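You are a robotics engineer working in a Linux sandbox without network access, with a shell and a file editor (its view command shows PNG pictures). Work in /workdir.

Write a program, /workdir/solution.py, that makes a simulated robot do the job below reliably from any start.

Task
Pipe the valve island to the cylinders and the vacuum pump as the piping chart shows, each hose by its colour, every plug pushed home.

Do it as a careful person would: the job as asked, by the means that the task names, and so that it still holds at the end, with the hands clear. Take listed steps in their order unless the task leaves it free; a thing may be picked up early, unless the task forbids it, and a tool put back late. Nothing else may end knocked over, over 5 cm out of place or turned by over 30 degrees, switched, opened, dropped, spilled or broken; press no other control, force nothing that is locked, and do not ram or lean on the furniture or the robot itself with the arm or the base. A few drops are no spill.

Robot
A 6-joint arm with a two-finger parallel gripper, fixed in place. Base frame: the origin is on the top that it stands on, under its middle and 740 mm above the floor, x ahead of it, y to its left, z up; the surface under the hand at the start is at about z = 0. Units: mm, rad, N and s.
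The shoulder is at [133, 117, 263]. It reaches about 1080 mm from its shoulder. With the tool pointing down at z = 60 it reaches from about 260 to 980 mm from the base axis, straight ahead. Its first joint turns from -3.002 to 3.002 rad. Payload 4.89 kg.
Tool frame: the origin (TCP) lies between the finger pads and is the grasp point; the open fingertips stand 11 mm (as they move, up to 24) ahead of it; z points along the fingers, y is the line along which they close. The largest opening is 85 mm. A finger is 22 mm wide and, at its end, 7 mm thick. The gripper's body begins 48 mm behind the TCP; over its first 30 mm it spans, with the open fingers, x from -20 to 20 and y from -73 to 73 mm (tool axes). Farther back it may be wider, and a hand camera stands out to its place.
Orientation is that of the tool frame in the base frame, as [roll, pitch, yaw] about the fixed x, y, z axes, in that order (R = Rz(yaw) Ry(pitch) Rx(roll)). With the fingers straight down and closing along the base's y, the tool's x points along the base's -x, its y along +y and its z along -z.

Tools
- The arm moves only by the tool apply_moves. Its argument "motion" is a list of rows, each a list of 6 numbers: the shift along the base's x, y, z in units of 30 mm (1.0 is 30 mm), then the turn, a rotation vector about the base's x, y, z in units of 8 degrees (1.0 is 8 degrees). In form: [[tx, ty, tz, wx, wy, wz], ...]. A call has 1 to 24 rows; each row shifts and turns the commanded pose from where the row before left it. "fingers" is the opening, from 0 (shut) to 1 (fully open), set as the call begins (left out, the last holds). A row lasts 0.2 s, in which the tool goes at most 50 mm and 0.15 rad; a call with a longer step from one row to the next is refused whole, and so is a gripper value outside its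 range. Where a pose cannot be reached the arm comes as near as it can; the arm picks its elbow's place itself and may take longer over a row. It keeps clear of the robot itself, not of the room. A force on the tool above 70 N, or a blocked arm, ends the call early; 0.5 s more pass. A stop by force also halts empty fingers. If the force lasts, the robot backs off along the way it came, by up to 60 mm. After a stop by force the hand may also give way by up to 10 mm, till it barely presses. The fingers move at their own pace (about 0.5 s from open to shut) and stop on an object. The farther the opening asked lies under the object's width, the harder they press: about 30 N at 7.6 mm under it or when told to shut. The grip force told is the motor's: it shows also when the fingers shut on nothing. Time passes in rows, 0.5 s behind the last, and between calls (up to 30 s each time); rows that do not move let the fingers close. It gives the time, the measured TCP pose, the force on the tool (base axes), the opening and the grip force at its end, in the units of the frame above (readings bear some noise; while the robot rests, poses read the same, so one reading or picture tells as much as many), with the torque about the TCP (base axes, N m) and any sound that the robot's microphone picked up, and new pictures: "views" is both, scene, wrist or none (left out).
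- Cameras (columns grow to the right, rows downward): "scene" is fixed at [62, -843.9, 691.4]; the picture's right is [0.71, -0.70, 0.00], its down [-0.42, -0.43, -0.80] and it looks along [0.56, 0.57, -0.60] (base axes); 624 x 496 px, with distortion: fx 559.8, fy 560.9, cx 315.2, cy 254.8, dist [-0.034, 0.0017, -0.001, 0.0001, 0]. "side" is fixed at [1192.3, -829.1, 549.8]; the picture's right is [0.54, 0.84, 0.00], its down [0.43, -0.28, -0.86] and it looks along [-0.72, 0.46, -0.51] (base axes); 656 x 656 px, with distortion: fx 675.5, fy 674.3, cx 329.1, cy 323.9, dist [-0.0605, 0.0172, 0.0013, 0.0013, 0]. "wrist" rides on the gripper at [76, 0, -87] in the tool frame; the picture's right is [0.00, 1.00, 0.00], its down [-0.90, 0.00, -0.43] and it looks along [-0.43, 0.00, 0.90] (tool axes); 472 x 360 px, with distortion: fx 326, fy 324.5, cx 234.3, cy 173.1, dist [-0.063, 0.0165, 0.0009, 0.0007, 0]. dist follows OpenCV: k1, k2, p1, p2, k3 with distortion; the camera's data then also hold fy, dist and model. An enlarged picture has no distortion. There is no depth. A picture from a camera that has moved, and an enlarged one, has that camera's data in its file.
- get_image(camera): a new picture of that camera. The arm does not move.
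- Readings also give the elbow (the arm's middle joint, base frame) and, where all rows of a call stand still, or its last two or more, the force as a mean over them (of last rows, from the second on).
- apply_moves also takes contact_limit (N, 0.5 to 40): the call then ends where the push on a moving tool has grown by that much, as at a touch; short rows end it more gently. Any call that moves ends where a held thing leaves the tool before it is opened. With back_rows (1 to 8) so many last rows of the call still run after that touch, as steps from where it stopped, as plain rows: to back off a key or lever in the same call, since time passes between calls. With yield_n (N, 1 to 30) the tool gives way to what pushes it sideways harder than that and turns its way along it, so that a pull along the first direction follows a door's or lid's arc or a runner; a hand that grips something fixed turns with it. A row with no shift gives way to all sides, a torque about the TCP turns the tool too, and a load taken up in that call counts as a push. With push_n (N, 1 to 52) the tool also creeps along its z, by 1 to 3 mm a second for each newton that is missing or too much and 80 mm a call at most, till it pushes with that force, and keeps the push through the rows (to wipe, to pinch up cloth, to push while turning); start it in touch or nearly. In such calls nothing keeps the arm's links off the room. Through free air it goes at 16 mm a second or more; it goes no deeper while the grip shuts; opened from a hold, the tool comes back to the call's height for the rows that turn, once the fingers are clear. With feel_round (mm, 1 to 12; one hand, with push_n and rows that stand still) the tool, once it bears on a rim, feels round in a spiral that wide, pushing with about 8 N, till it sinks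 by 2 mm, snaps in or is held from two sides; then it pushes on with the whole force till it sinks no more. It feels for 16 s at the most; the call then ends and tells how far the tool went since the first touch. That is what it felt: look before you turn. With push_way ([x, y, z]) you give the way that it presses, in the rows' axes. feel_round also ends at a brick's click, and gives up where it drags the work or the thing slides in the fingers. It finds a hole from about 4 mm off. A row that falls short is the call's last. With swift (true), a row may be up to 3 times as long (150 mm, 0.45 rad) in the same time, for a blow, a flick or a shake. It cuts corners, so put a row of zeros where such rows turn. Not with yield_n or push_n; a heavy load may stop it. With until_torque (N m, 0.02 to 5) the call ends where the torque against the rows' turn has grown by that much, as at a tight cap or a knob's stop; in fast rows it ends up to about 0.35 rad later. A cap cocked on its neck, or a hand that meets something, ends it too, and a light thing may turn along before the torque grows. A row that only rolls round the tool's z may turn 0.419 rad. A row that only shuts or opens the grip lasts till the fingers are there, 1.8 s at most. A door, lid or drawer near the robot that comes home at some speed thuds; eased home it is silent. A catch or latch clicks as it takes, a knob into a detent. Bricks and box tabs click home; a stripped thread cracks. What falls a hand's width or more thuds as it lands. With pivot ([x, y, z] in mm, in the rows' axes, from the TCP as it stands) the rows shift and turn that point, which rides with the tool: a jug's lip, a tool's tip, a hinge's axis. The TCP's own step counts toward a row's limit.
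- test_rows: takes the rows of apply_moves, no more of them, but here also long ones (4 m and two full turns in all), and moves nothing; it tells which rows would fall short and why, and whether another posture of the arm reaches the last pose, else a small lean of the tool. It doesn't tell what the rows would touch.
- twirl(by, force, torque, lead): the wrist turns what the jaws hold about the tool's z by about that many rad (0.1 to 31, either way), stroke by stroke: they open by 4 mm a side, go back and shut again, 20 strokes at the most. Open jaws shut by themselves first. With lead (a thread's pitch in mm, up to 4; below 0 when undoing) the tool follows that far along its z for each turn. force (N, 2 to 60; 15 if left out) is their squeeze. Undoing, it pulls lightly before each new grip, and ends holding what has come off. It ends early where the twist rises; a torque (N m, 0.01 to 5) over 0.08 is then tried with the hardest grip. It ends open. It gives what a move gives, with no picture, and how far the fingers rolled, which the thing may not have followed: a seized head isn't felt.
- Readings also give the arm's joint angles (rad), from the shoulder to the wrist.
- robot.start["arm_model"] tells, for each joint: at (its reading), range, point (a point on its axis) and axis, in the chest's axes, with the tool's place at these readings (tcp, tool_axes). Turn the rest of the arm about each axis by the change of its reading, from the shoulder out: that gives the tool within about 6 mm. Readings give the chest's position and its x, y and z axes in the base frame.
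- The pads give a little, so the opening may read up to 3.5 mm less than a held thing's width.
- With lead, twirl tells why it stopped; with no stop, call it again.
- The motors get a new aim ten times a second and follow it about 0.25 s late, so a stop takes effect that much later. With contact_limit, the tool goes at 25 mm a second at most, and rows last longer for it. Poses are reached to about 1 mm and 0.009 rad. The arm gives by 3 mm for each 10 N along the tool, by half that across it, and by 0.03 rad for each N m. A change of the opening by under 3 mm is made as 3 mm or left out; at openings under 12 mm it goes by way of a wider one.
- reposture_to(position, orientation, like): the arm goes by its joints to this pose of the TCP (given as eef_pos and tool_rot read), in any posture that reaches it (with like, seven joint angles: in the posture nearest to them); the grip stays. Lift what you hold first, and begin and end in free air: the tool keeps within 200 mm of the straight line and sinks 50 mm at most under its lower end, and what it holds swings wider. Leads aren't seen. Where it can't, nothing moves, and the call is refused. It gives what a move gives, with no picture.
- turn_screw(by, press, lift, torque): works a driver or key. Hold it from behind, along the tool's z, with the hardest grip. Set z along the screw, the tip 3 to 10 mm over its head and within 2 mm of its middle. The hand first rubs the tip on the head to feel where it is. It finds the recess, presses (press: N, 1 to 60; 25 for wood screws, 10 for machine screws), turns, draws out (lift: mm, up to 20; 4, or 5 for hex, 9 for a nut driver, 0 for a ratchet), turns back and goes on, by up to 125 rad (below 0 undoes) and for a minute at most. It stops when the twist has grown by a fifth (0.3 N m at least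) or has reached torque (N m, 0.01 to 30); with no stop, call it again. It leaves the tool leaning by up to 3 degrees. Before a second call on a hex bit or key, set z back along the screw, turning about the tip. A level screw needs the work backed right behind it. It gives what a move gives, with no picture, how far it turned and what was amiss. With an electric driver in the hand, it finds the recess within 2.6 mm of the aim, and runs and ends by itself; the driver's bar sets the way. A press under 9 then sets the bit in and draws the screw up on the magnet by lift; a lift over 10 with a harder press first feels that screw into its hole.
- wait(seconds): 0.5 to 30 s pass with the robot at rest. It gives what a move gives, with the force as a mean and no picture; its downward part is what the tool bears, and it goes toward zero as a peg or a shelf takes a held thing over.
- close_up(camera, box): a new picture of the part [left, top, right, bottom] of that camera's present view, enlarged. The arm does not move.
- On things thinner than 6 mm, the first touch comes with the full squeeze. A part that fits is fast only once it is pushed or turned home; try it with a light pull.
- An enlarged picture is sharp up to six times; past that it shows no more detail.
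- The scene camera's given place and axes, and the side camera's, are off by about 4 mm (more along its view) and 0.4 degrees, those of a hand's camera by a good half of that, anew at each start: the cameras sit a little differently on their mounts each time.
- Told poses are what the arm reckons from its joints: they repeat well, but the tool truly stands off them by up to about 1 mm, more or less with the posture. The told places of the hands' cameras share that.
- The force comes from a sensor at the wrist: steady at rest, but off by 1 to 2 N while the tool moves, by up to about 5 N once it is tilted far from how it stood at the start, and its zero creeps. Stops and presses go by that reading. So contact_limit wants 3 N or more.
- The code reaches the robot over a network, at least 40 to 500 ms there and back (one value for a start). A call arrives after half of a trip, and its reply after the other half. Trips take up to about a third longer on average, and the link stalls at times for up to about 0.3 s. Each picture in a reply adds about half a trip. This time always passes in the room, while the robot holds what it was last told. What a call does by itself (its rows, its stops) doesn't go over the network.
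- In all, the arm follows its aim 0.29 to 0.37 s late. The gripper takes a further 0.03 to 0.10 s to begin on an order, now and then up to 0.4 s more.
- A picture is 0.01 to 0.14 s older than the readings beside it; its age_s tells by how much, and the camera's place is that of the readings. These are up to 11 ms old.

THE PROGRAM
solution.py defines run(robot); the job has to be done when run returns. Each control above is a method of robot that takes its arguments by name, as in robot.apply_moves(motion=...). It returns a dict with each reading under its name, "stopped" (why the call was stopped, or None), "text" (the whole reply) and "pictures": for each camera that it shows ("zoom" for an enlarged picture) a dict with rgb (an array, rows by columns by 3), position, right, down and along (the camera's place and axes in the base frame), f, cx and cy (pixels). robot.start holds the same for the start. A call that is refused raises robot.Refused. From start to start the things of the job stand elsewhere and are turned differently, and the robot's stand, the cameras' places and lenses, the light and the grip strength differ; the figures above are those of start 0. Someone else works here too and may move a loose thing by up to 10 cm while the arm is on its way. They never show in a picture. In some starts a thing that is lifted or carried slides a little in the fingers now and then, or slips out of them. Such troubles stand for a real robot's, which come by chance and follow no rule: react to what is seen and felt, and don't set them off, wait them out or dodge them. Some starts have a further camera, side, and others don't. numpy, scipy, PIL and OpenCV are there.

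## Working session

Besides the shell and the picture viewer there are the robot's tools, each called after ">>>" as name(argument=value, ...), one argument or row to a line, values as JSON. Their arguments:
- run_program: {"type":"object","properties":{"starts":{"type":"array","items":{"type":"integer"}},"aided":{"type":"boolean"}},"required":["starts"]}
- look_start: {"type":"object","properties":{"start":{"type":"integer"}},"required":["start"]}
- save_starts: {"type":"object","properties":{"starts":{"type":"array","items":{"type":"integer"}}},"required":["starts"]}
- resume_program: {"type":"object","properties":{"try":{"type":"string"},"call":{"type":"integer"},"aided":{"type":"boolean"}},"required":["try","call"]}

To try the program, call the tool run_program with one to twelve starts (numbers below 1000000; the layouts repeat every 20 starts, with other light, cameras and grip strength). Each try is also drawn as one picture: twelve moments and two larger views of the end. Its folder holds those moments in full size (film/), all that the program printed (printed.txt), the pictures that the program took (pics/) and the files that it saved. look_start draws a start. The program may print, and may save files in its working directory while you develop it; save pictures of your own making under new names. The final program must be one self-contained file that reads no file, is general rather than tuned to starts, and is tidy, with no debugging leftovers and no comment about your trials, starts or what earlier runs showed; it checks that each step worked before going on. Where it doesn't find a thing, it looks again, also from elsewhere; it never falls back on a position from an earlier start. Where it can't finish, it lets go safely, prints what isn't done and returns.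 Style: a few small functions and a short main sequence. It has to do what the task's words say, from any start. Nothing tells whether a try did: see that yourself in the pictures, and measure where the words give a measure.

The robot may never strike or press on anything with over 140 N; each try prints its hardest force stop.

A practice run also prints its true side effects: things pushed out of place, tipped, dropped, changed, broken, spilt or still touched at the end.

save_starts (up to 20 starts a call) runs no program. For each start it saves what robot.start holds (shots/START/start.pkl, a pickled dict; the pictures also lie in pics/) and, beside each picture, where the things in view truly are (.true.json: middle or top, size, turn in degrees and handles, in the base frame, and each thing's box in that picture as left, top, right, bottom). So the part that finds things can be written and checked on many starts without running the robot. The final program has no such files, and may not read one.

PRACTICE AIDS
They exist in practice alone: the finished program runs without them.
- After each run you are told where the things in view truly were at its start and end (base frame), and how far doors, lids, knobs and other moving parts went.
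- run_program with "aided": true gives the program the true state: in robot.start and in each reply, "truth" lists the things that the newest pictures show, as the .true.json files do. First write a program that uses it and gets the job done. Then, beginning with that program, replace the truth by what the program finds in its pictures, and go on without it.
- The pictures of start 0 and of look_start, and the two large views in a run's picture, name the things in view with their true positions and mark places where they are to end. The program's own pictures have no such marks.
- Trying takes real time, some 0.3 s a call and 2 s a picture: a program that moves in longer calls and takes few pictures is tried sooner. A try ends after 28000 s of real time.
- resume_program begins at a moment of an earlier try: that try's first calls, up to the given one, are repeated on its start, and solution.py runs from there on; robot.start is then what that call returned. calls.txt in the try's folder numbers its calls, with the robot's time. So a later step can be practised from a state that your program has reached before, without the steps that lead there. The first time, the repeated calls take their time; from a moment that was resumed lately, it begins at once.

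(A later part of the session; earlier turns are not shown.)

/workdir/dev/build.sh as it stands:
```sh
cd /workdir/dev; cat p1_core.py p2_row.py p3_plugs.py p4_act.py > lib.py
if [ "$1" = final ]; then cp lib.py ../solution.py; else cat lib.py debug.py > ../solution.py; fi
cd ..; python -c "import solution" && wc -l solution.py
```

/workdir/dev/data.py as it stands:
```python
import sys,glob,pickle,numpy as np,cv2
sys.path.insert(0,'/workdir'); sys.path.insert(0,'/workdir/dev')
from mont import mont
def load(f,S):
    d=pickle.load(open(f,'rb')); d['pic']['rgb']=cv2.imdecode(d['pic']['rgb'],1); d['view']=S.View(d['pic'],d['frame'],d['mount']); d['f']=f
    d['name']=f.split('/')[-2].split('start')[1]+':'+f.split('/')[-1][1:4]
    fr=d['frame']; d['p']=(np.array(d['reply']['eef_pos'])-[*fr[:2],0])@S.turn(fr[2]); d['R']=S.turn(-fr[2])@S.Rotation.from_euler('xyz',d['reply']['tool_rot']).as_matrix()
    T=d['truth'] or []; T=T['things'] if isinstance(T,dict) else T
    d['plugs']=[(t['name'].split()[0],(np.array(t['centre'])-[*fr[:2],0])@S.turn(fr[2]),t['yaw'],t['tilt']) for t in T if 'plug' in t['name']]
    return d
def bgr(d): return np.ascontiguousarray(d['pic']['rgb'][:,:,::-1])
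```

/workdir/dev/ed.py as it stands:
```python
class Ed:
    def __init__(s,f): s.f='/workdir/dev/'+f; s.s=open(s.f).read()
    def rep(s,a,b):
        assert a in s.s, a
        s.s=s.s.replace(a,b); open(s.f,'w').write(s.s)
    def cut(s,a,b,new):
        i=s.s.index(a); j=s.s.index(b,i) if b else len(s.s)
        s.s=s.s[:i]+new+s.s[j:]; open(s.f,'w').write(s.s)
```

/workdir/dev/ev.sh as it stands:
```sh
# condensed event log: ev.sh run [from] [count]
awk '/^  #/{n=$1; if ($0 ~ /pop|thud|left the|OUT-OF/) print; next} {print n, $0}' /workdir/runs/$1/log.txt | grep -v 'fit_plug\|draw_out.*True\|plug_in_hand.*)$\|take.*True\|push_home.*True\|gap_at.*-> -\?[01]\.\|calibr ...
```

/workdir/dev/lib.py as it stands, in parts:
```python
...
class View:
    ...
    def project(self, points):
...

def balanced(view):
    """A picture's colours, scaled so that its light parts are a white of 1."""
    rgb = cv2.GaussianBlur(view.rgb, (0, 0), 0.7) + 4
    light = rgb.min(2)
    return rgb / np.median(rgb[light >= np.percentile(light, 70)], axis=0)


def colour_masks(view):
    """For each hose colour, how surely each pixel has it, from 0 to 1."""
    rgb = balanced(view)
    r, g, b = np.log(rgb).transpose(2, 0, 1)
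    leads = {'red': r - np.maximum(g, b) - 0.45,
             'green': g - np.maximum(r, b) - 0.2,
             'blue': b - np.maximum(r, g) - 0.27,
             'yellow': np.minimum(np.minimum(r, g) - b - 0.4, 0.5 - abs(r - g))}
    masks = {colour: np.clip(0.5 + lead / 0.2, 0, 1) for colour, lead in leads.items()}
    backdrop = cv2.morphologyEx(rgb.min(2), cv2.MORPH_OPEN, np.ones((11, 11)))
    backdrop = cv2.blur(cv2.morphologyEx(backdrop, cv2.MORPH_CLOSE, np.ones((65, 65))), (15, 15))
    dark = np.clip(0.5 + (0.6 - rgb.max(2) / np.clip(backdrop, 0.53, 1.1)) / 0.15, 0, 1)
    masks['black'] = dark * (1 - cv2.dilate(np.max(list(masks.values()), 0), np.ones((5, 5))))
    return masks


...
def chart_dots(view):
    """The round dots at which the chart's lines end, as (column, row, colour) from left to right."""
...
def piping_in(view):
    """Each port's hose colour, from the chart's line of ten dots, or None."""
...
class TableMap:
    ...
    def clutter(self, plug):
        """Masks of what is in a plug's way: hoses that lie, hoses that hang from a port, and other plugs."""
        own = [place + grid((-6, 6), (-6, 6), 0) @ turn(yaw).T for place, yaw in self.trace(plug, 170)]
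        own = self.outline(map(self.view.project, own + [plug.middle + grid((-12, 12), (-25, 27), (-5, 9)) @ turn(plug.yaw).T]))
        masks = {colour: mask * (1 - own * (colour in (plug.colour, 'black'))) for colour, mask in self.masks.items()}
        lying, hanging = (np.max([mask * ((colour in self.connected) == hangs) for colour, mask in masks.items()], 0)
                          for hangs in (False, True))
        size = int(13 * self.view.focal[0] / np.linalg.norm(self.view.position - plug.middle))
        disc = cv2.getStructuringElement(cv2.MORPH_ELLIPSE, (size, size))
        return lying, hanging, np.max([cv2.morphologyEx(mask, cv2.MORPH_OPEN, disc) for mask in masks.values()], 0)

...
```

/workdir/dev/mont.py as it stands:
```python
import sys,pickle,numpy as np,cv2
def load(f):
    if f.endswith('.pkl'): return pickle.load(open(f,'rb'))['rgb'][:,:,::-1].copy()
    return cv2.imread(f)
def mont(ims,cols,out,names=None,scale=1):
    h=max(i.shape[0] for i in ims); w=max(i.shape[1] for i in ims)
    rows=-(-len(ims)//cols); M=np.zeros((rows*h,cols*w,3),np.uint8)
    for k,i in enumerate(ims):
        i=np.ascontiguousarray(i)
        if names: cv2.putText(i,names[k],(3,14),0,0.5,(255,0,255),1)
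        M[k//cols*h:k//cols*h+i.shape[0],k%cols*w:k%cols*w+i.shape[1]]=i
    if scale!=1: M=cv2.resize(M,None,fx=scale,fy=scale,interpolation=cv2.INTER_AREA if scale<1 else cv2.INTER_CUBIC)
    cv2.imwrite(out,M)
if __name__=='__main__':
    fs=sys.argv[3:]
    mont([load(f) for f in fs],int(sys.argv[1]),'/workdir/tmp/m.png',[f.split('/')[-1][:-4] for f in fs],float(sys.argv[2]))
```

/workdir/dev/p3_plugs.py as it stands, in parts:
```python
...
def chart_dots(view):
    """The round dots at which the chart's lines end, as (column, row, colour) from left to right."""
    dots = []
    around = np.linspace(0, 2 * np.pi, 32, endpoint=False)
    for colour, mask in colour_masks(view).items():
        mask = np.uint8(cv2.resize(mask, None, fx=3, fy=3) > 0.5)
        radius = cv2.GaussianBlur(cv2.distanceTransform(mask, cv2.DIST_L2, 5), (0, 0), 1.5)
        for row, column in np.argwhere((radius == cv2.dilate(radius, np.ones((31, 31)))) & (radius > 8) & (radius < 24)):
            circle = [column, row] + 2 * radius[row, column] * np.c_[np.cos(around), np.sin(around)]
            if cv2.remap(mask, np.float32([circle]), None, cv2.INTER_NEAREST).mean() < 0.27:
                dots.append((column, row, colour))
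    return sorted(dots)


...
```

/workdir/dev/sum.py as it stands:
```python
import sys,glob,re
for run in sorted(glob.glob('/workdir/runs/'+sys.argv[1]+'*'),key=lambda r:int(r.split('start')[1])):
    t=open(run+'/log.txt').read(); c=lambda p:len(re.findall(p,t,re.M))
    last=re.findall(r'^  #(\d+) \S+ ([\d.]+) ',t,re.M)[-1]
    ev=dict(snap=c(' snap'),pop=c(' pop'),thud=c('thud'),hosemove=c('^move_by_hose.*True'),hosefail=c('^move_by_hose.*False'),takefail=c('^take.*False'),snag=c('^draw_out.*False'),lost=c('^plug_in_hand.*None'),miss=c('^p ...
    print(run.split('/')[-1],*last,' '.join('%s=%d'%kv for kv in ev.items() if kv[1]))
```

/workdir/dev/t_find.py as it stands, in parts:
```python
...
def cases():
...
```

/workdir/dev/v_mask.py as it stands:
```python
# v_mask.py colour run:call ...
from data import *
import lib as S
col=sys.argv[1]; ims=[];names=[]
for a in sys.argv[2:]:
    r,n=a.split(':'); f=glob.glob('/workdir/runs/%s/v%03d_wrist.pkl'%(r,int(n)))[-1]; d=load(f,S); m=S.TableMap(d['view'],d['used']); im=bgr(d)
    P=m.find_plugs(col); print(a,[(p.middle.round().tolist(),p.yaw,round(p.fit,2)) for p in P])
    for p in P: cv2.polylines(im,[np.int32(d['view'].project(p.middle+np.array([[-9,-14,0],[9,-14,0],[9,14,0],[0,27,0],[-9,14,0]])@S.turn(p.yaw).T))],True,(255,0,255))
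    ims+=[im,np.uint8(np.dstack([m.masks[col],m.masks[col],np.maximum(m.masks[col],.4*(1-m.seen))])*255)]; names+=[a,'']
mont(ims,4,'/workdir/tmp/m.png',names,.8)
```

>>> run_program(
  starts=[40,43,47,53,56,41,48,52],
  aided=true,
)

```text
start 40: the program ran to its end; ended at 645 s after 309 calls; force stops 0; side effects: none; picture: runs/011_start40/film.png
truly, at the start (base frame, mm): blue air hose middle [348.0, -387.0, 4.0]; blue hose plug middle [249.0, -314.0, 9.0], turned 34.0 degrees; blue hose plug middle [316.0, -269.0, 9.0], turned 34.0 degrees; red air hose middle [463.0, -373.0, 4.0]; red hose plug middle [401.0, -267.0, 9.0], turned 11.0 degrees; red hose plug middle [480.0, -252.0, 9.0], turned 11.0 degrees; green air hose middle [583.0, -399.0, 4.0]; green hose plug middle [545.0, -283.0, 9.0], turned -1.0 degrees; green hose plug middle [625.0, -284.0, 9.0], turned -1.0 degrees; yellow air hose middle [766.0, -417.0, 4.0]; yellow hose plug middle [683.0, -329.0, 9.0], turned 21.0 degrees; yellow hose plug middle [758.0, -292.0, 9.0], turned 23.0 degrees; black air hose middle [812.0, -469.0, 7.0]; black hose plug middle [869.0, -371.0, 10.0], turned -46.0 degrees; black hose plug middle [889.0, -380.0, 10.0], turned -25.0 degrees; piping chart middle [445.0, 38.0, 133.0], turned 4.0 degrees
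truly, at the end (base frame, mm): blue air hose middle [393.0, -305.0, 35.0]; blue hose plug middle [280.0, -202.0, 50.0], turned 1.0 degrees; blue hose plug middle [505.0, -202.0, 50.0], turned -1.0 degrees; red air hose middle [410.0, -314.0, 27.0]; red hose plug middle [360.0, -202.0, 50.0], turned 1.0 degrees; red hose plug middle [460.0, -202.0, 50.0], turned 0.0 degrees; green air hose middle [663.0, -313.0, 28.0]; green hose plug middle [595.0, -202.0, 50.0], turned 0.0 degrees; green hose plug middle [730.0, -202.0, 50.0], turned 0.0 degrees; yellow air hose middle [675.0, -299.0, 33.0]; yellow hose plug middle [550.0, -202.0, 50.0], turned 0.0 degrees; yellow hose plug middle [800.0, -202.0, 50.0], turned 0.0 degrees; black air hose middle [760.0, -303.0, 42.0]; black hose plug middle [880.0, -202.0, 50.0], turned 179.0 degrees; black hose plug middle [640.0, -202.0, 50.0], turned -180.0 degrees

start 43: the program ran to its end; ended at 509 s after 232 calls; force stops 0; side effects: none; picture: runs/011_start43/film.png
truly, at the start (base frame, mm): blue air hose middle [259.0, -566.0, 4.0]; blue hose plug middle [204.0, -456.0, 9.0], turned 8.0 degrees; blue hose plug middle [283.0, -446.0, 9.0], turned 8.0 degrees; red air hose middle [406.0, -455.0, 4.0]; red hose plug middle [374.0, -337.0, 9.0], turned -4.0 degrees; red hose plug middle [453.0, -342.0, 9.0], turned -4.0 degrees; green air hose middle [558.0, -464.0, 4.0]; green hose plug middle [515.0, -349.0, 9.0], turned 1.0 degrees; green hose plug middle [596.0, -347.0, 9.0], turned 1.0 degrees; yellow air hose middle [661.0, -521.0, 5.0]; yellow hose plug middle [575.0, -435.0, 10.0], turned 26.0 degrees; yellow hose plug middle [643.0, -400.0, 9.0], turned 27.0 degrees; black air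 hose middle [770.0, -540.0, 4.0]; black hose plug middle [711.0, -432.0, 9.0], turned 10.0 degrees; black hose plug middle [790.0, -419.0, 9.0], turned 10.0 degrees
truly, at the end (base frame, mm): blue air hose middle [393.0, -405.0, 35.0]; blue hose plug middle [280.0, -302.0, 50.0], turned 1.0 degrees; blue hose plug middle [505.0, -302.0, 50.0], turned -1.0 degrees; red air hose middle [409.0, -414.0, 27.0]; red hose plug middle [360.0, -302.0, 50.0], turned 0.0 degrees; red hose plug middle [460.0, -302.0, 50.0], turned 0.0 degrees; green air hose middle [664.0, -413.0, 27.0]; green hose plug middle [595.0, -302.0, 50.0], turned 1.0 degrees; green hose plug middle [730.0, -302.0, 50.0], turned 0.0 degrees; yellow air hose middle [674.0, -400.0, 32.0]; yellow hose plug middle [550.0, -302.0, 50.0], turned 1.0 degrees; yellow hose plug middle [800.0, -302.0, 50.0], turned -1.0 degrees; black air hose middle [760.0, -402.0, 36.0]; black hose plug middle [640.0, -302.0, 50.0], turned 0.0 degrees; black hose plug middle [880.0, -302.0, 50.0], turned -1.0 degrees; piping chart middle [596.0, -30.0, 133.0], turned -5.0 degrees

start 47: the program ran to its end; ended at 586 s after 232 calls; force stops 0; side effects: none; picture: runs/011_start47/film.png
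truly, at the start (base frame, mm): blue air hose middle [334.0, -444.0, 9.0]; blue hose plug middle [224.0, -393.0, 9.0], turned 47.0 degrees; blue hose plug middle [267.0, -344.0, 10.0], turned 51.0 degrees; red air hose middle [383.0, -436.0, 4.0]; red hose plug middle [367.0, -314.0, 9.0], turned -11.0 degrees; red hose plug middle [437.0, -329.0, 9.0], turned -6.0 degrees; green air hose middle [510.0, -390.0, 4.0]; green hose plug middle [498.0, -268.0, 9.0], turned -13.0 degrees; green hose plug middle [575.0, -286.0, 9.0], turned -13.0 degrees; yellow air hose middle [646.0, -461.0, 4.0]; yellow hose plug middle [635.0, -339.0, 9.0], turned -14.0 degrees; yellow hose plug middle [713.0, -359.0, 9.0], turned -14.0 degrees; black air hose middle [879.0, -382.0, 4.0]; black hose plug middle [845.0, -264.0, 9.0], turned -3.0 degrees; black hose plug middle [925.0, -268.0, 9.0], turned -3.0 degrees; piping chart middle [639.0, 54.0, 133.0], turned -5.0 degrees
truly, at the end (base frame, mm): blue air hose middle [394.0, -304.0, 34.0]; blue hose plug middle [280.0, -202.0, 50.0], turned 0.0 degrees; blue hose plug middle [505.0, -202.0, 50.0], turned 0.0 degrees; red air hose middle [410.0, -314.0, 27.0]; red hose plug middle [360.0, -202.0, 50.0], turned 0.0 degrees; red hose plug middle [460.0, -202.0, 50.0], turned 0.0 degrees; green air hose middle [661.0, -313.0, 27.0]; green hose plug middle [595.0, -202.0, 50.0], turned 0.0 degrees; green hose plug middle [730.0, -202.0, 50.0], turned -1.0 degrees; yellow air hose middle [676.0, -299.0, 32.0]; yellow hose plug middle [550.0, -202.0, 50.0], turned 1.0 degrees; yellow hose plug middle [800.0, -202.0, 50.0], turned 0.0 degrees; black air hose middle [760.0, -303.0, 36.0]; black hose plug middle [640.0, -202.0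, 50.0], turned 1.0 degrees; black hose plug middle [880.0, -202.0, 50.0], turned -1.0 degrees; piping chart middle [639.0, 54.0, 133.0], turned -5.0 degrees

start 53: the program ran to its end; ended at 492 s after 228 calls; force stops 0; side effects: none; picture: runs/011_start53/film.png
truly, at the start (base frame, mm): blue air hose middle [226.0, -347.0, 4.0]; blue hose plug middle [198.0, -228.0, 9.0], turned -6.0 degrees; blue hose plug middle [278.0, -236.0, 9.0], turned -6.0 degrees; red air hose middle [478.0, -460.0, 6.0]; red hose plug middle [473.0, -334.0, 9.0], turned -16.0 degrees; red hose plug middle [556.0, -367.0, 10.0], turned -20.0 degrees; green air hose middle [539.0, -360.0, 4.0]; green hose plug middle [486.0, -247.0, 9.0], turned 7.0 degrees; green hose plug middle [566.0, -242.0, 9.0], turned 7.0 degrees; yellow air hose middle [729.0, -366.0, 4.0]; yellow hose plug middle [658.0, -266.0, 9.0], turned 16.0 degrees; yellow hose plug middle [735.0, -243.0, 9.0], turned 16.0 degrees; black air hose middle [845.0, -448.0, 4.0]; black hose plug middle [794.0, -337.0, 9.0], turned 6.0 degrees; black hose plug middle [873.0, -329.0, 9.0], turned 6.0 degrees; piping chart middle [438.0, 42.0, 133.0], turned 7.0 degrees
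truly, at the end (base frame, mm): blue air hose middle [393.0, -303.0, 29.0]; blue hose plug middle [280.0, -202.0, 50.0], turned 1.0 degrees; blue hose plug middle [505.0, -202.0, 50.0], turned -1.0 degrees; red air hose middle [409.0, -315.0, 31.0]; red hose plug middle [360.0, -202.0, 50.0], turned 0.0 degrees; red hose plug middle [460.0, -202.0, 50.0], turned 0.0 degrees; green air hose middle [663.0, -313.0, 27.0]; green hose plug middle [595.0, -202.0, 50.0], turned 0.0 degrees; green hose plug middle [730.0, -202.0, 50.0], turned 0.0 degrees; yellow air hose middle [675.0, -299.0, 32.0]; yellow hose plug middle [550.0, -202.0, 50.0], turned 1.0 degrees; yellow hose plug middle [800.0, -202.0, 50.0], turned -1.0 degrees; black air hose middle [760.0, -303.0, 36.0]; black hose plug middle [640.0, -202.0, 50.0], turned 1.0 degrees; black hose plug middle [880.0, -202.0, 50.0], turned -1.0 degrees

start 56: the program ran to its end; ended at 476 s after 225 calls; force stops 0; side effects: none; picture: runs/011_start56/film.png
truly, at the start (base frame, mm): blue air hose middle [277.0, -440.0, 4.0]; blue hose plug middle [175.0, -371.0, 9.0], turned 37.0 degrees; blue hose plug middle [239.0, -323.0, 9.0], turned 37.0 degrees; red air hose middle [474.0, -495.0, 4.0]; red hose plug middle [371.0, -434.0, 9.0], turned 38.0 degrees; red hose plug middle [426.0, -380.0, 9.0], turned 41.0 degrees; green air hose middle [526.0, -478.0, 8.0]; green hose plug middle [525.0, -358.0, 10.0], turned -20.0 degrees; green hose plug middle [598.0, -378.0, 10.0], turned -17.0 degrees; yellow air hose middle [703.0, -448.0, 4.0]; yellow hose plug middle [659.0, -334.0, 9.0], turned 2.0 degrees; yellow hose plug middle [739.0, -332.0, 9.0], turned 2.0 degrees; black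 air hose middle [886.0, -536.0, 4.0]; black hose plug middle [833.0, -426.0, 9.0], turned 7.0 degrees; black hose plug middle [913.0, -417.0, 9.0], turned 7.0 degrees
truly, at the end (base frame, mm): blue air hose middle [393.0, -405.0, 34.0]; blue hose plug middle [280.0, -302.0, 50.0], turned 0.0 degrees; blue hose plug middle [505.0, -302.0, 50.0], turned -1.0 degrees; red air hose middle [410.0, -414.0, 27.0]; red hose plug middle [360.0, -302.0, 50.0], turned 0.0 degrees; red hose plug middle [460.0, -302.0, 50.0], turned 0.0 degrees; green air hose middle [662.0, -413.0, 28.0]; green hose plug middle [595.0, -302.0, 50.0], turned 1.0 degrees; green hose plug middle [730.0, -302.0, 50.0], turned 0.0 degrees; yellow air hose middle [675.0, -400.0, 33.0]; yellow hose plug middle [550.0, -302.0, 50.0], turned 0.0 degrees; yellow hose plug middle [800.0, -302.0, 50.0], turned -1.0 degrees; black air hose middle [759.0, -403.0, 37.0]; black hose plug middle [640.0, -302.0, 50.0], turned 0.0 degrees; black hose plug middle [880.0, -302.0, 50.0], turned -1.0 degrees; piping chart middle [553.0, -38.0, 133.0], turned 3.0 degrees

start 41: the program ran to its end; ended at 493 s after 198 calls; force stops 0; side effects: none; picture: runs/011_start41/film.png
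truly, at the start (base frame, mm): blue air hose middle [189.0, -409.0, 4.0]; blue hose plug middle [212.0, -289.0, 9.0], turned -30.0 degrees; blue hose plug middle [281.0, -329.0, 9.0], turned -30.0 degrees; red air hose middle [343.0, -362.0, 4.0]; red hose plug middle [311.0, -244.0, 9.0], turned -4.0 degrees; red hose plug middle [391.0, -249.0, 9.0], turned -4.0 degrees; green air hose middle [516.0, -389.0, 4.0]; green hose plug middle [521.0, -267.0, 9.0], turned -21.0 degrees; green hose plug middle [596.0, -296.0, 9.0], turned -21.0 degrees; yellow air hose middle [731.0, -398.0, 4.0]; yellow hose plug middle [682.0, -286.0, 9.0], turned 5.0 degrees; yellow hose plug middle [762.0, -279.0, 9.0], turned 5.0 degrees; black air hose middle [856.0, -373.0, 4.0]; black hose plug middle [821.0, -256.0, 9.0], turned -2.0 degrees; black hose plug middle [901.0, -259.0, 9.0], turned -2.0 degrees
truly, at the end (base frame, mm): blue air hose middle [393.0, -303.0, 30.0]; blue hose plug middle [280.0, -202.0, 50.0], turned 0.0 degrees; blue hose plug middle [505.0, -202.0, 50.0], turned 0.0 degrees; red air hose middle [411.0, -315.0, 30.0]; red hose plug middle [360.0, -202.0, 50.0], turned 0.0 degrees; red hose plug middle [460.0, -202.0, 50.0], turned 0.0 degrees; green air hose middle [663.0, -313.0, 27.0]; green hose plug middle [595.0, -202.0, 50.0], turned 0.0 degrees; green hose plug middle [730.0, -202.0, 50.0], turned 0.0 degrees; yellow air hose middle [674.0, -300.0, 31.0]; yellow hose plug middle [550.0, -202.0, 50.0], turned 0.0 degrees; yellow hose plug middle [799.0, -202.0, 49.0], turned -2.0 degrees; black air hose middle [760.0, -303.0, 37.0]; black hose plug middle [640.0, -202.0, 50.0], turned 1.0 degrees; black hose plug middle [880.0, -202.0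, 50.0], turned -1.0 degrees

start 48: the program ran to its end; ended at 462 s after 205 calls; force stops 0; side effects: none; picture: runs/011_start48/film.png
truly, at the start (base frame, mm): blue air hose middle [259.0, -435.0, 4.0]; blue hose plug middle [260.0, -313.0, 9.0], turned -19.0 degrees; blue hose plug middle [335.0, -339.0, 9.0], turned -19.0 degrees; red air hose middle [443.0, -356.0, 4.0]; red hose plug middle [402.0, -240.0, 9.0], turned 0.0 degrees; red hose plug middle [482.0, -240.0, 9.0], turned 0.0 degrees; green air hose middle [566.0, -384.0, 4.0]; green hose plug middle [551.0, -262.0, 9.0], turned -12.0 degrees; green hose plug middle [629.0, -279.0, 9.0], turned -12.0 degrees; yellow air hose middle [761.0, -403.0, 4.0]; yellow hose plug middle [685.0, -307.0, 9.0], turned 20.0 degrees; yellow hose plug middle [760.0, -281.0, 9.0], turned 20.0 degrees; black air hose middle [927.0, -435.0, 4.0]; black hose plug middle [830.0, -360.0, 9.0], turned 33.0 degrees; black hose plug middle [897.0, -317.0, 9.0], turned 33.0 degrees; piping chart middle [450.0, 73.0, 133.0], turned -3.0 degrees
truly, at the end (base frame, mm): blue air hose middle [393.0, -303.0, 30.0]; blue hose plug middle [280.0, -202.0, 50.0], turned 1.0 degrees; blue hose plug middle [505.0, -202.0, 50.0], turned -1.0 degrees; red air hose middle [409.0, -315.0, 32.0]; red hose plug middle [360.0, -202.0, 50.0], turned 0.0 degrees; red hose plug middle [460.0, -202.0, 50.0], turned 0.0 degrees; green air hose middle [663.0, -313.0, 27.0]; green hose plug middle [595.0, -202.0, 50.0], turned 0.0 degrees; green hose plug middle [730.0, -202.0, 50.0], turned 0.0 degrees; yellow air hose middle [676.0, -299.0, 32.0]; yellow hose plug middle [550.0, -202.0, 50.0], turned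 1.0 degrees; yellow hose plug middle [800.0, -202.0, 50.0], turned 0.0 degrees; black air hose middle [759.0, -303.0, 37.0]; black hose plug middle [640.0, -202.0, 50.0], turned 0.0 degrees; black hose plug middle [880.0, -202.0, 50.0], turned 0.0 degrees

start 52: the program ran to its end; ended at 439 s after 208 calls; force stops 0; side effects: none; picture: runs/011_start52/film.png
truly, at the start (base frame, mm): blue air hose middle [240.0, -418.0, 4.0]; blue hose plug middle [182.0, -310.0, 9.0], turned 9.0 degrees; blue hose plug middle [261.0, -297.0, 9.0], turned 9.0 degrees; red air hose middle [324.0, -494.0, 6.0]; red hose plug middle [298.0, -389.0, 12.0], turned -155.0 degrees; red hose plug middle [359.0, -388.0, 10.0], turned 152.0 degrees; green air hose middle [476.0, -454.0, 4.0]; green hose plug middle [464.0, -338.0, 9.0], turned -14.0 degrees; green hose plug middle [523.0, -341.0, 9.0], turned -6.0 degrees; yellow air hose middle [650.0, -490.0, 4.0]; yellow hose plug middle [622.0, -371.0, 9.0], turned -6.0 degrees; yellow hose plug middle [702.0, -379.0, 9.0], turned -6.0 degrees; black air hose middle [842.0, -447.0, 4.0]; black hose plug middle [759.0, -357.0, 9.0], turned 23.0 degrees; black hose plug middle [833.0, -325.0, 9.0], turned 23.0 degrees; piping chart middle [443.0, 30.0, 133.0], turned 1.0 degrees
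truly, at the end (base frame, mm): blue air hose middle [343.0, -354.0, 32.0]; blue hose plug middle [230.0, -252.0, 50.0], turned 0.0 degrees; blue hose plug middle [455.0, -252.0, 50.0], turned 0.0 degrees; red air hose middle [361.0, -365.0, 38.0]; red hose plug middle [410.0, -252.0, 50.0], turned 180.0 degrees; red hose plug middle [310.0, -252.0, 50.0], turned -180.0 degrees; green air hose middle [612.0, -363.0, 27.0]; green hose plug middle [545.0, -252.0, 50.0], turned 0.0 degrees; green hose plug middle [680.0, -252.0, 50.0], turned 0.0 degrees; yellow air hose middle [625.0, -349.0, 32.0]; yellow hose plug middle [500.0, -252.0, 50.0], turned 0.0 degrees; yellow hose plug middle [750.0, -252.0, 50.0], turned -1.0 degrees; black air hose middle [709.0, -353.0, 36.0]; black hose plug middle [590.0, -252.0, 50.0], turned 1.0 degrees; black hose plug middle [830.0, -252.0, 50.0], turned -1.0 degrees; piping chart middle [485.0, 12.0, 133.0], turned 2.0 degrees
```

```bash
cd /workdir && python dev/sum.py 011
```

```text
011_start40 309 644.6 snap=10 hosemove=1 takefail=2 press=3 insp=1
011_start41 198 493.1 snap=10 insp=1
011_start43 232 508.7 snap=10 hosemove=2 insp=1
011_start47 232 585.8 snap=10 hosemove=2 insp=1
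011_start48 205 461.9 snap=10 press=1 insp=1
011_start52 208 438.5 snap=10 miss=2 insp=1
011_start53 228 492.3 snap=10 hosemove=2 insp=1
011_start56 225 476.0 snap=10 hosemove=1 press=1 insp=1
```

```bash
cd /workdir/dev && sh ev.sh 011_start40 | grep -n '' | tail -48; grep -B9 'push_home.*False' ../runs/011_start52/log.txt | cut -c1-150; ls ../runs/011_start40/film
```

```text
3:#18    grip ([ 74 -108 26 -0 30 0 ] 29)
4:#32 plug_in (green C ) -> True
5:#36 look ((green [ 0 -90] 44.02 0.98 1.52 0.00))
6:#36    grip ([ 8 -98 26 44 30 0 ] 29)
7:#50 plug_in (green 4 ) -> True
8:#50 == (red (B 1))
9:#54 look ((red [-149 -78] 10.88 0.98 1.53 0.00))
10:#54    grip ([-146 -90 26 10 30 0 ] 29)
11:#68 plug_in (red B ) -> True
12:#72 look ((red [-65 -56] -23.76 0.98 1.38 0.00))
13:#72    grip ([-70 -66 26 -23 30 0 ] 29)
14:#86 plug_in (red 1 ) -> True
15:#86 == (yellow (3 D))
16:#90 look ((yellow [ 209 -105] 22.57 0.98 1.40 0.00))
17:#90    grip ([ 213 -116 26 22 30 0 ] 29)
18:#104 plug_in (yellow D ) -> True
19:#108 look ((yellow [ 96 -100] 42.64 0.97 1.16 0.00))
20:#108    grip ([ 103 -108 26 42 30 0 ] 29)
21:#122 plug_in (yellow 3 ) -> True
22:#122 == (blue (A 2))
23:#126 look ((blue [-233 -78] 34.11 0.97 1.58 0.00))
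24:#126    grip ([-227 -87 26 34 30 0 ] 29)
25:#140 plug_in (blue 2 ) -> True
26:#144 look ((blue [-246 -128 9] 60.69 0.98 1.65 0.00))
27:#144    grip ([-236 -134 26 60 30 0 ] 29)
28:#158 plug_in (blue A ) -> True
29:#158 == (black (5 E))
30:#180 look ((black [ 324 -187] -60 0.60 0.00 0.00))
31:#180    grip ([ 318 -190 29 -60 15 0 ] 29)
32:#185 take ([ 318 -190 29 -60 15 0 ] 29 (17 20.50)) -> False
33:#207 look ((black [ 325 -183] 0 0.61 0.00 0.00))
34:#207    grip ([ 321 -190 32 0 15 -8 ] 29)
35:#212 take ([ 321 -190 32 0 15 -8 ] 29 (17 20.50)) -> False
36:#234 look ((black [ 325 -183] 0 0.61 0.00 0.00))
37:#234    hosegrip ([ 319 -232 20 -24 -15 0 ] -24 [0 0 0])
38:#245 put_down ([ 239 -179 23 -24 -15 0 ]) -> None
39:#245    hosemove True
40:#249 look ((black [ 255 -142 9] -26.15 0.80 4.97 0.00))
41:#249    grip ([ 250 -152 26 -26 30 0 ] 29)
42:#263 plug_in (black 5 ) -> True
43:#267 look ((black [ 290 -159] -69.99 0.97 1.68 0.00))
44:#267    grip ([ 280 -163 26 -70 30 0 ] 29)
45:#281 plug_in (black E ) -> True
46:#294 press_from_behind (C 1.28) -> None
47:#301 press_from_behind (D 0.98) -> None
48:#308 press_from_behind (E 1.35) -> None
49:#308 inspect (.) -> {'E', '1', 'B', '2', 'A', '5', 'D', '3', 'C', '4'}
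50:#309 cpu 88.769171712
  #56 fetch/take 111.4 [-198.3 -156.9   29.5   25.8   14.9   -0. ] F [-0.7, -0.4, 1.0] w 18.8   
take (. [-198.1 -156.4   29.6   25.8   15.     0. ] 29 (17 20.50)) -> True
  #57 fetch/draw_out 115.4 [-198.6 -156.1  101.7   25.8   14.9   -0. ] F [-1.2, -0.2, 0.5] w 18.8   
draw_out (. [0 0 0]) -> True
  #59 fetch/plug_in 122.7 [-89.9 -82.3  80.5   0.1  30.   -0.1] F [-1.6, -0.5, 1.6] w 18.8   
fit_plug (. [-89.9 -70.4  64.9]) -> ([-89.6 -70.3  64.2] [ 0.1 -2.4] 0.48)
plug_in_hand (. . red ([ 2.5  0.  19.4] [..])) -> ([ 2.3  0.  20.1] [..])
  #61 plug_in/push_home 126.0 [-89.5 -39.4  69.3   0.    8.8   0. ] F [-0.7, -0.2, 0.2] w 18.8   
  #62 plug_in/push_home 127.5 [-89.5 -29.9  68.9   0.2   7.7  -0. ] F [-1.7, -0.6, -2.5] w 18.8 stopped in row 2: the force on the tool   
push_home (. 1 [-90.  -19.7  69.5  -0.1   8.6   0. ]) -> False
  #63 fetch/plug_in 130.6 [-90.1 -82.2  81.   -0.1  30.1  -0.1] F [-1.4, 0.2, 0.4] w 18.8   
fit_plug (. [-90.  -70.2  64.7]) -> ([-90.  -70.2  64.7] [-0.  -0.1] 0.49)
plug_in_hand (. . red ([ 2.3  0.  20.1] [..])) -> ([ 2.2  0.  20.1] [..])
  #65 plug_in/push_home 134.0 [-90.  -38.4  69.9  -0.1   8.6   0.1] F [-1.2, -0.3, 0.4] w 18.8   
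  #66 plug_in/push_home 135.5 [-89.8 -29.8  68.6  -0.    7.8   0.2] F [-1.7, -1.3, -2.4] w 18.8 stopped in row 2: the force on the tool   
push_home (. 1 [-90.  -19.7  69.5  -0.1   8.7   0. ]) -> False
00_0s.png
01_23s.png
02_61s.png
03_88s.png
04_114s.png
05_144s.png
06_206s.png
07_259s.png
08_325s.png
09_406s.png
10_559s.png
11_645s.png
```

View /workdir/runs/011_start40/film.png

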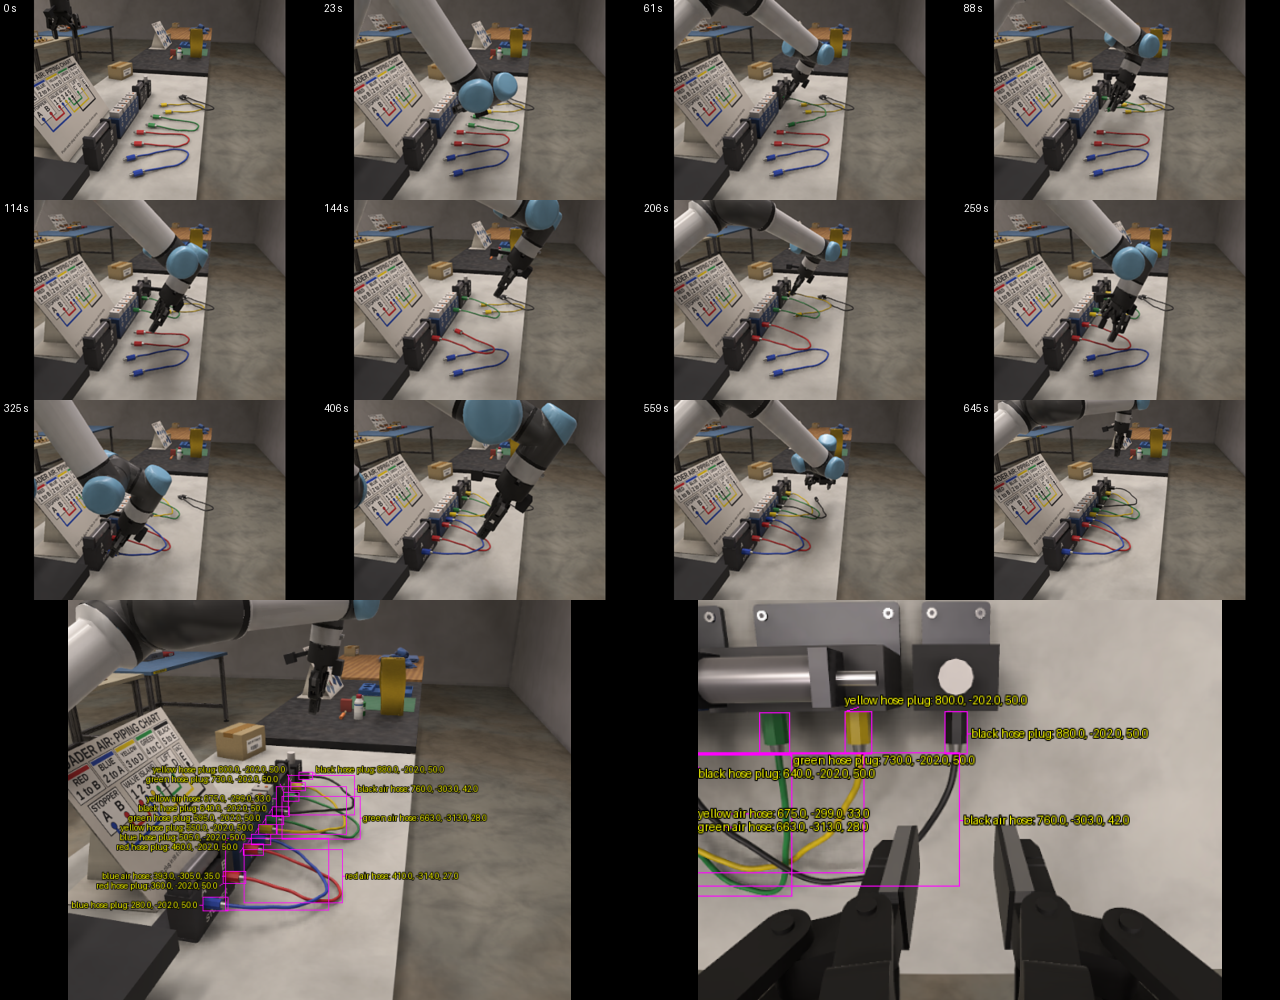

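```bash
cd /workdir/dev && python v_mask.py black 011_start40:160 011_start40:180 && cp ../tmp/m.png /tmp/a.png && python - <<'EOF'
from data import *
import lib as S
np.set_printoptions(precision=1,suppress=True)
ims=[]
for r,n in (('011_start40',180),('008_start0',179)):
    d=load('/workdir/runs/%s/v%03d_wrist.pkl'%(r,n),S); u,v=np.int32(d['view'].project([328,-186,9])); im=bgr(d)[v-45:v+45,u-45:u+45]
    ims.append(cv2.resize(np.uint8(np.clip(im*1.6,0,255)),(400,400),interpolation=cv2.INTER_CUBIC))
d=load('/workdir/runs/011_start52/v060_zoom.pkl',S); im=bgr(d); ims.append(cv2.resize(im,(im.shape[1]*400//im.shape[0],400)))
for n in (59,63,67):
    d=load('/workdir/runs/011_start52/v%03d_wrist.pkl'%n,S); print([(c,y,t) for k,c,y,t in d['plugs'] if k=='red' and c[2]>40])
a=cv2.imread('/tmp/a.png'); b=np.hstack(ims); cv2.imwrite('/workdir/tmp/m.png',np.vstack([a,np.pad(b,((0,0),(0,a.shape[1]-b.shape[1]),(0,0)))]))
EOF
```

```text
011_start40:160 [([319.0, -176.0, 9.0], -44, np.float64(0.71)), ([333.0, -191.0, 9.0], -80, np.float64(0.58))]
011_start40:180 [([324.0, -187.0, 9.0], -60, np.float64(0.6))]
[(array([-89.6, -70.3,  65. ]), 180.0, 113)]
[(array([-89.8, -69.3,  66. ]), 179.0, 113)]
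[(array([-89.8, -69.3,  66. ]), 179.0, 113)]
```

View /workdir/tmp/m.png

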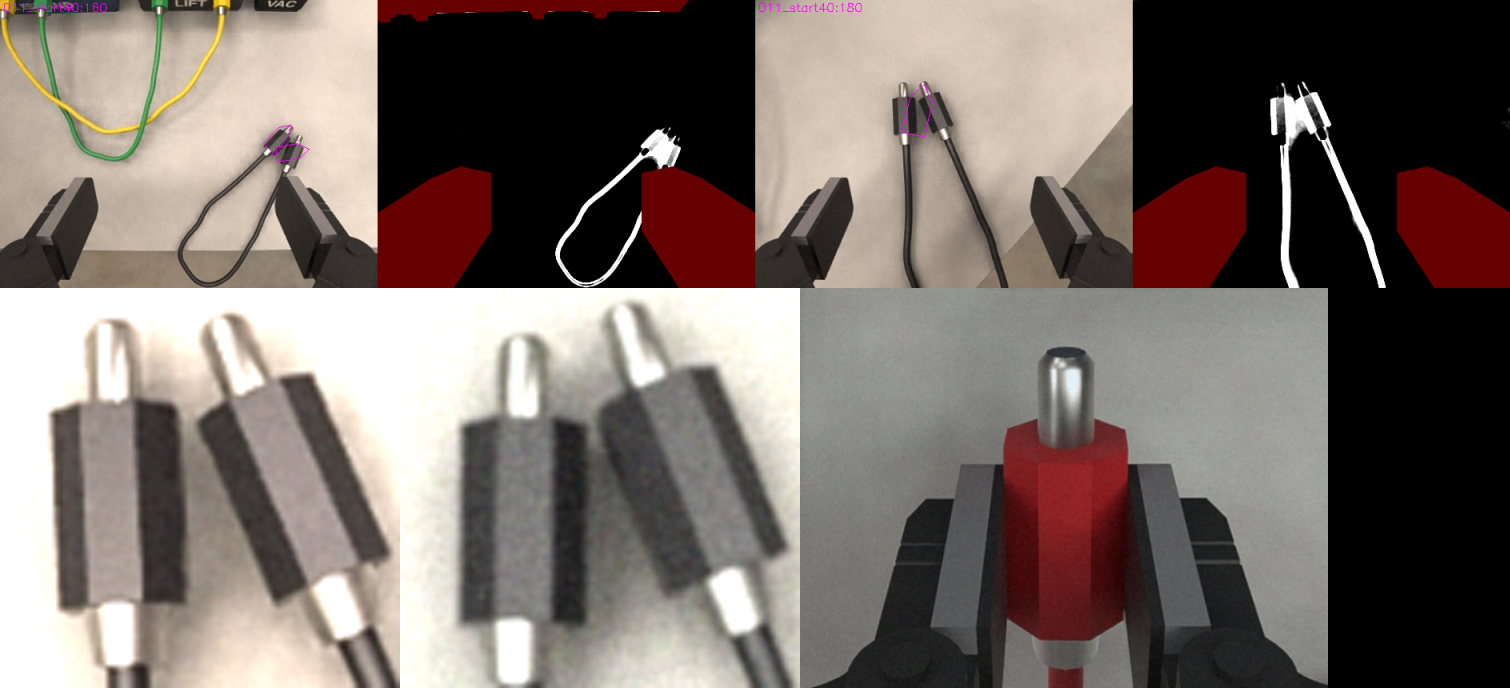

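```bash
cd /workdir/dev && cat > /tmp/e.py <<'EOF'
import sys; sys.path.insert(0,'/workdir/dev')
from ed import Ed
e=Ed('p3_plugs.py')
e.rep('''    dark = np.clip(0.5 + (0.6 - rgb.max(2) / np.clip(backdrop, 0.53, 1.1)) / 0.15, 0, 1)
''','''    grey = rgb.max(2) / np.clip(backdrop, 0.53, 1.1)
    without_sheen = cv2.morphologyEx(grey, cv2.MORPH_OPEN, disc(15))
    dark = np.clip(0.5 + (0.56 - 0.55 * grey - 0.45 * without_sheen) / 0.15, 0, 1)
''')
e.rep('''def balanced(view):''','''def disc(size):
    return cv2.getStructuringElement(cv2.MORPH_ELLIPSE, (size, size))


def balanced(view):''')
e.rep('''        disc = cv2.getStructuringElement(cv2.MORPH_ELLIPSE, (size, size))
        return lying, hanging, np.max([cv2.morphologyEx(mask, cv2.MORPH_OPEN, disc) for''','''        return lying, hanging, np.max([cv2.morphologyEx(mask, cv2.MORPH_OPEN, disc(size)) for''')
EOF
python /tmp/e.py && sh build.sh && python - <<'EOF'
import pickle,t_find,random
old=pickle.load(open('cases.pkl','rb')); C=[c for c in t_find.cases() if c[1]=='black']
new=[c for c in C if ('/011_' in c[0] or '/010_' in c[0]) and int(c[0].split('/v')[-1][:3])>155]
C=sorted(set([c for c in old if c[1]=='black']+new)); print(len(C)); pickle.dump(C,open('cases.pkl','wb'))
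EOF
OMP_NUM_THREADS=1 OPENBLAS_NUM_THREADS=1 python t_find.py && python - <<'EOF'
import pickle
R=pickle.load(open('found.pkl','rb'))
for k in('miss','false'):
    print(k,' '.join('%s:%s:%.2f'%(r[1].split('start')[1].split('/')[0],r[1].split('/v')[-1][:3],r[5]) for r in R if r[0]==k and (k=='miss' or r[5]>.62)))
EOF
python v_mask.py black 011_start40:160 011_start40:180 008_start0:175 008_start0:179
cat > t_chart.py <<'EOF'
from data import *
import lib as S
for run in sorted(glob.glob('/workdir/runs/0*')):
    for f in sorted(glob.glob(run+'/v0[012]*wrist.pkl')):
        d=load(f,S)
        if d.get('who',[''])[0]=='read_chart':
            p=S.piping_in(d['view']); print(d['name'],p and ''.join(c[2] for c in p.values()),len(S.chart_dots(d['view'])),end=' | ')
EOF
python t_chart.py
```

```text
941 solution.py
242
242 147.53939509391785
ok 239 [(0.6, 9), (0.66, 17), (0.7, 20), (0.75, 31), (0.8, 56), (0.85, 82)]
false 52 [(0.6, 36, 28), (0.66, 11, 9), (0.7, 8, 6), (0.75, 5, 3), (0.8, 4, 2), (0.85, 0, 0)]
miss 8
miss 2:531:0.00 2:535:0.00 23:180:0.00 23:635:0.00 23:639:0.00 23:645:0.00 23:681:0.00 43:172:0.00
false 2:293:0.81 2:541:0.66 2:541:0.64 2:555:0.85 2:555:0.63 9:314:0.75 12:033:0.65 16:413:0.64 16:413:0.64 16:413:0.63 16:436:0.67 6:178:0.65 14:117:0.65 23:182:0.62 23:635:0.65 23:639:0.83 23:645:0.71 23:645:0.68 23:681:0.83 23:753:0.62 25:161:0.63 27:102:0.71 39:013:0.73 39:013:0.66 39:013:0.62 39:109:0.62 39:124:0.64 39:124:0.62 43:174:0.63
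011_start40:160 [([319.0, -177.0, 9.0], -44, np.float64(0.75)), ([335.0, -192.0, 9.0], -84, np.float64(0.6))]
011_start40:180 [([319.0, -178.0, 9.0], -44, np.float64(0.8)), ([337.0, -194.0, 9.0], -24, np.float64(0.79))]
008_start0:175 [([338.0, -192.0, 9.0], -24, np.float64(0.75)), ([317.0, -181.0, 9.0], -44, np.float64(0.74))]
008_start0:179 [([337.0, -192.0, 9.0], -20, np.float64(0.79)), ([317.0, -182.0, 9.0], -44, np.float64(0.76))]
2:011 udduleaela 68 | 9:011 udduleaela 117 | 0:011 udduleaela 33 | 10:011 udduleaela 22 | 12:014 udduleaela 73 | 13:011 udduleaela 25 | 15:014 udduleaela 32 | 16:011 udduleaela 86 | 17:011 udduleaela 110 | 6:011 udduleaela 39 | 1:011 udduleaela 63 | 13:011 udduleaela 70 | 14:011 udduleaela 30 | 16:011 udduleaela 86 | 18:011 udduleaela 33 | 8:011 udduleaela 40 | 22:011 udduleaela 47 | 23:011 udduleaela 23 | 24:011 udduleaela 58 | 25:011 udduleaela 31 | 27:011 udduleaela 29 | 29:011 udduleaela 88 | 31:011 udduleaela 55 | 39:011 udduleaela 26 | 40:014 udduleaela 29 | 41:011 udduleaela 128 | 43:011 None 27 | 47:011 udduleaela 24 | 48:011 udduleaela 56 | 52:011 udduleaela 35 | 53:011 udduleaela 69 | 56:014 udduleaela 110 | 
```

```bash
cd /workdir/dev && python - <<'EOF'
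from data import *
import lib as S
ims=[]
for r,n in (('011_start43',11),('011_start41',11)):
    d=load('/workdir/runs/%s/v%03d_wrist.pkl'%(r,n),S); im=bgr(d); m=np.uint8(np.dstack([S.colour_masks(d['view'])['black']]*3)*255)
    for x,y,c in S.chart_dots(d['view']): cv2.circle(m,(int(x//3),int(y//3)),3,(0,0,255) if c=='black' else (0,255,0),-1)
    ims+=[im,m]
mont(ims,2,'/workdir/tmp/m.png',['']*4,1.1)
EOF
```

```text
(no output)
```

View /workdir/tmp/m.png

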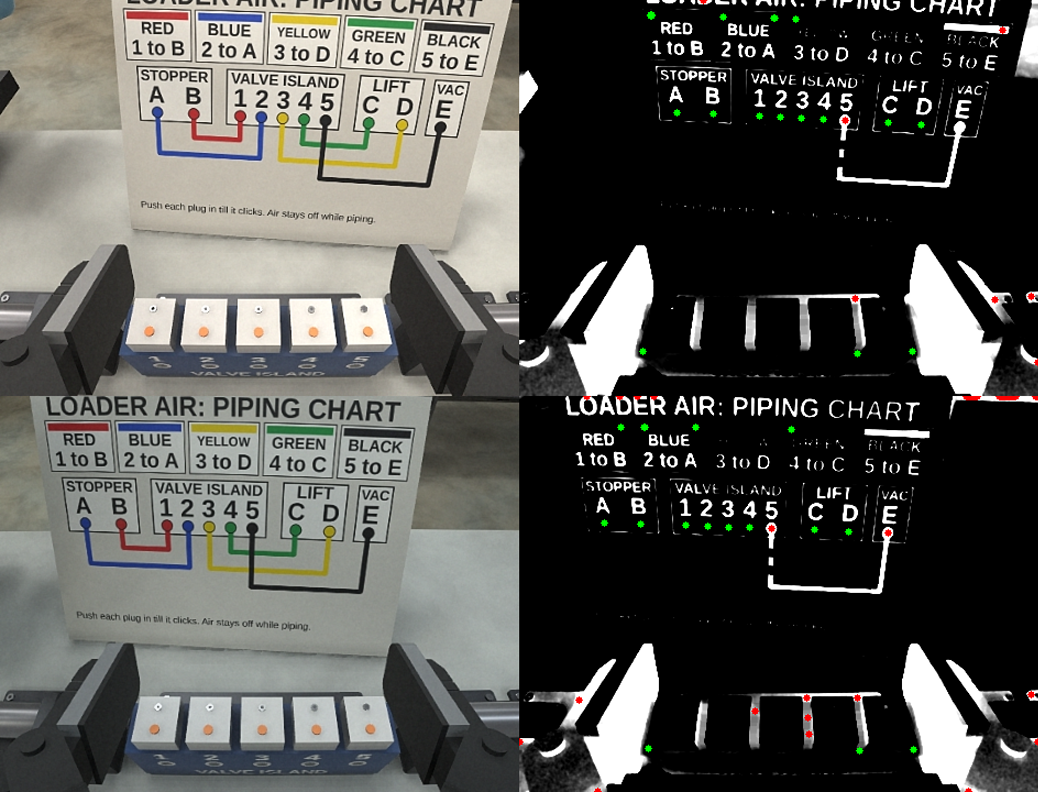

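```bash
cd /workdir/dev && python - <<'EOF'
from ed import Ed
Ed('p3_plugs.py').rep(".mean() < 0.27:",".mean() < 0.42:")
EOF
sh build.sh && time python t_chart.py
```

```text
941 solution.py
2:011 udduleaela 125 | 9:011 udduleaela 267 | 0:011 udduleaela 77 | 10:011 udduleaela 362 | 12:014 udduleaela 197 | 13:011 udduleaela 74 | 15:014 udduleaela 174 | 16:011 udduleaela 255 | 17:011 udduleaela 589 | 6:011 udduleaela 215 | 1:011 udduleaela 342 | 13:011 udduleaela 122 | 14:011 udduleaela 480 | 16:011 udduleaela 316 | 18:011 udduleaela 216 | 8:011 udduleaela 345 | 22:011 udduleaela 90 | 23:011 udduleaela 93 | 24:011 udduleaela 158 | 25:011 udduleaela 198 | 27:011 udduleaela 187 | 29:011 udduleaela 180 | 31:011 udduleaela 204 | 39:011 udduleaela 200 | 40:014 udduleaela 99 | 41:011 udduleaela 391 | 43:011 udduleaela 242 | 47:011 udduleaela 240 | 48:011 udduleaela 479 | 52:011 udduleaela 197 | 53:011 udduleaela 142 | 56:014 udduleaela 344 | 
real	0m28.936s
user	0m28.188s
sys	0m0.516s
```

```bash
cd /workdir/dev && python - <<'EOF'
from ed import Ed
Ed('p3_plugs.py').rep('''        for row, column in np.argwhere((radius == cv2.dilate(radius, np.ones((31, 31)))) & (radius > 8) & (radius < 24)):
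''','''        peaks = (radius == cv2.dilate(radius, np.ones((31, 31)))) & (radius > 8) & (radius < 24)
        for column, row in cv2.connectedComponentsWithStats(np.uint8(peaks))[3][1:].astype(int):
''')
EOF
sh build.sh && time python t_chart.py | tr '|' '\n' | awk '{print $2}' | sort | uniq -c
```

```text
942 solution.py
      1 
     32 udduleaela
real	0m8.760s
user	0m8.478s
sys	0m0.602s
```

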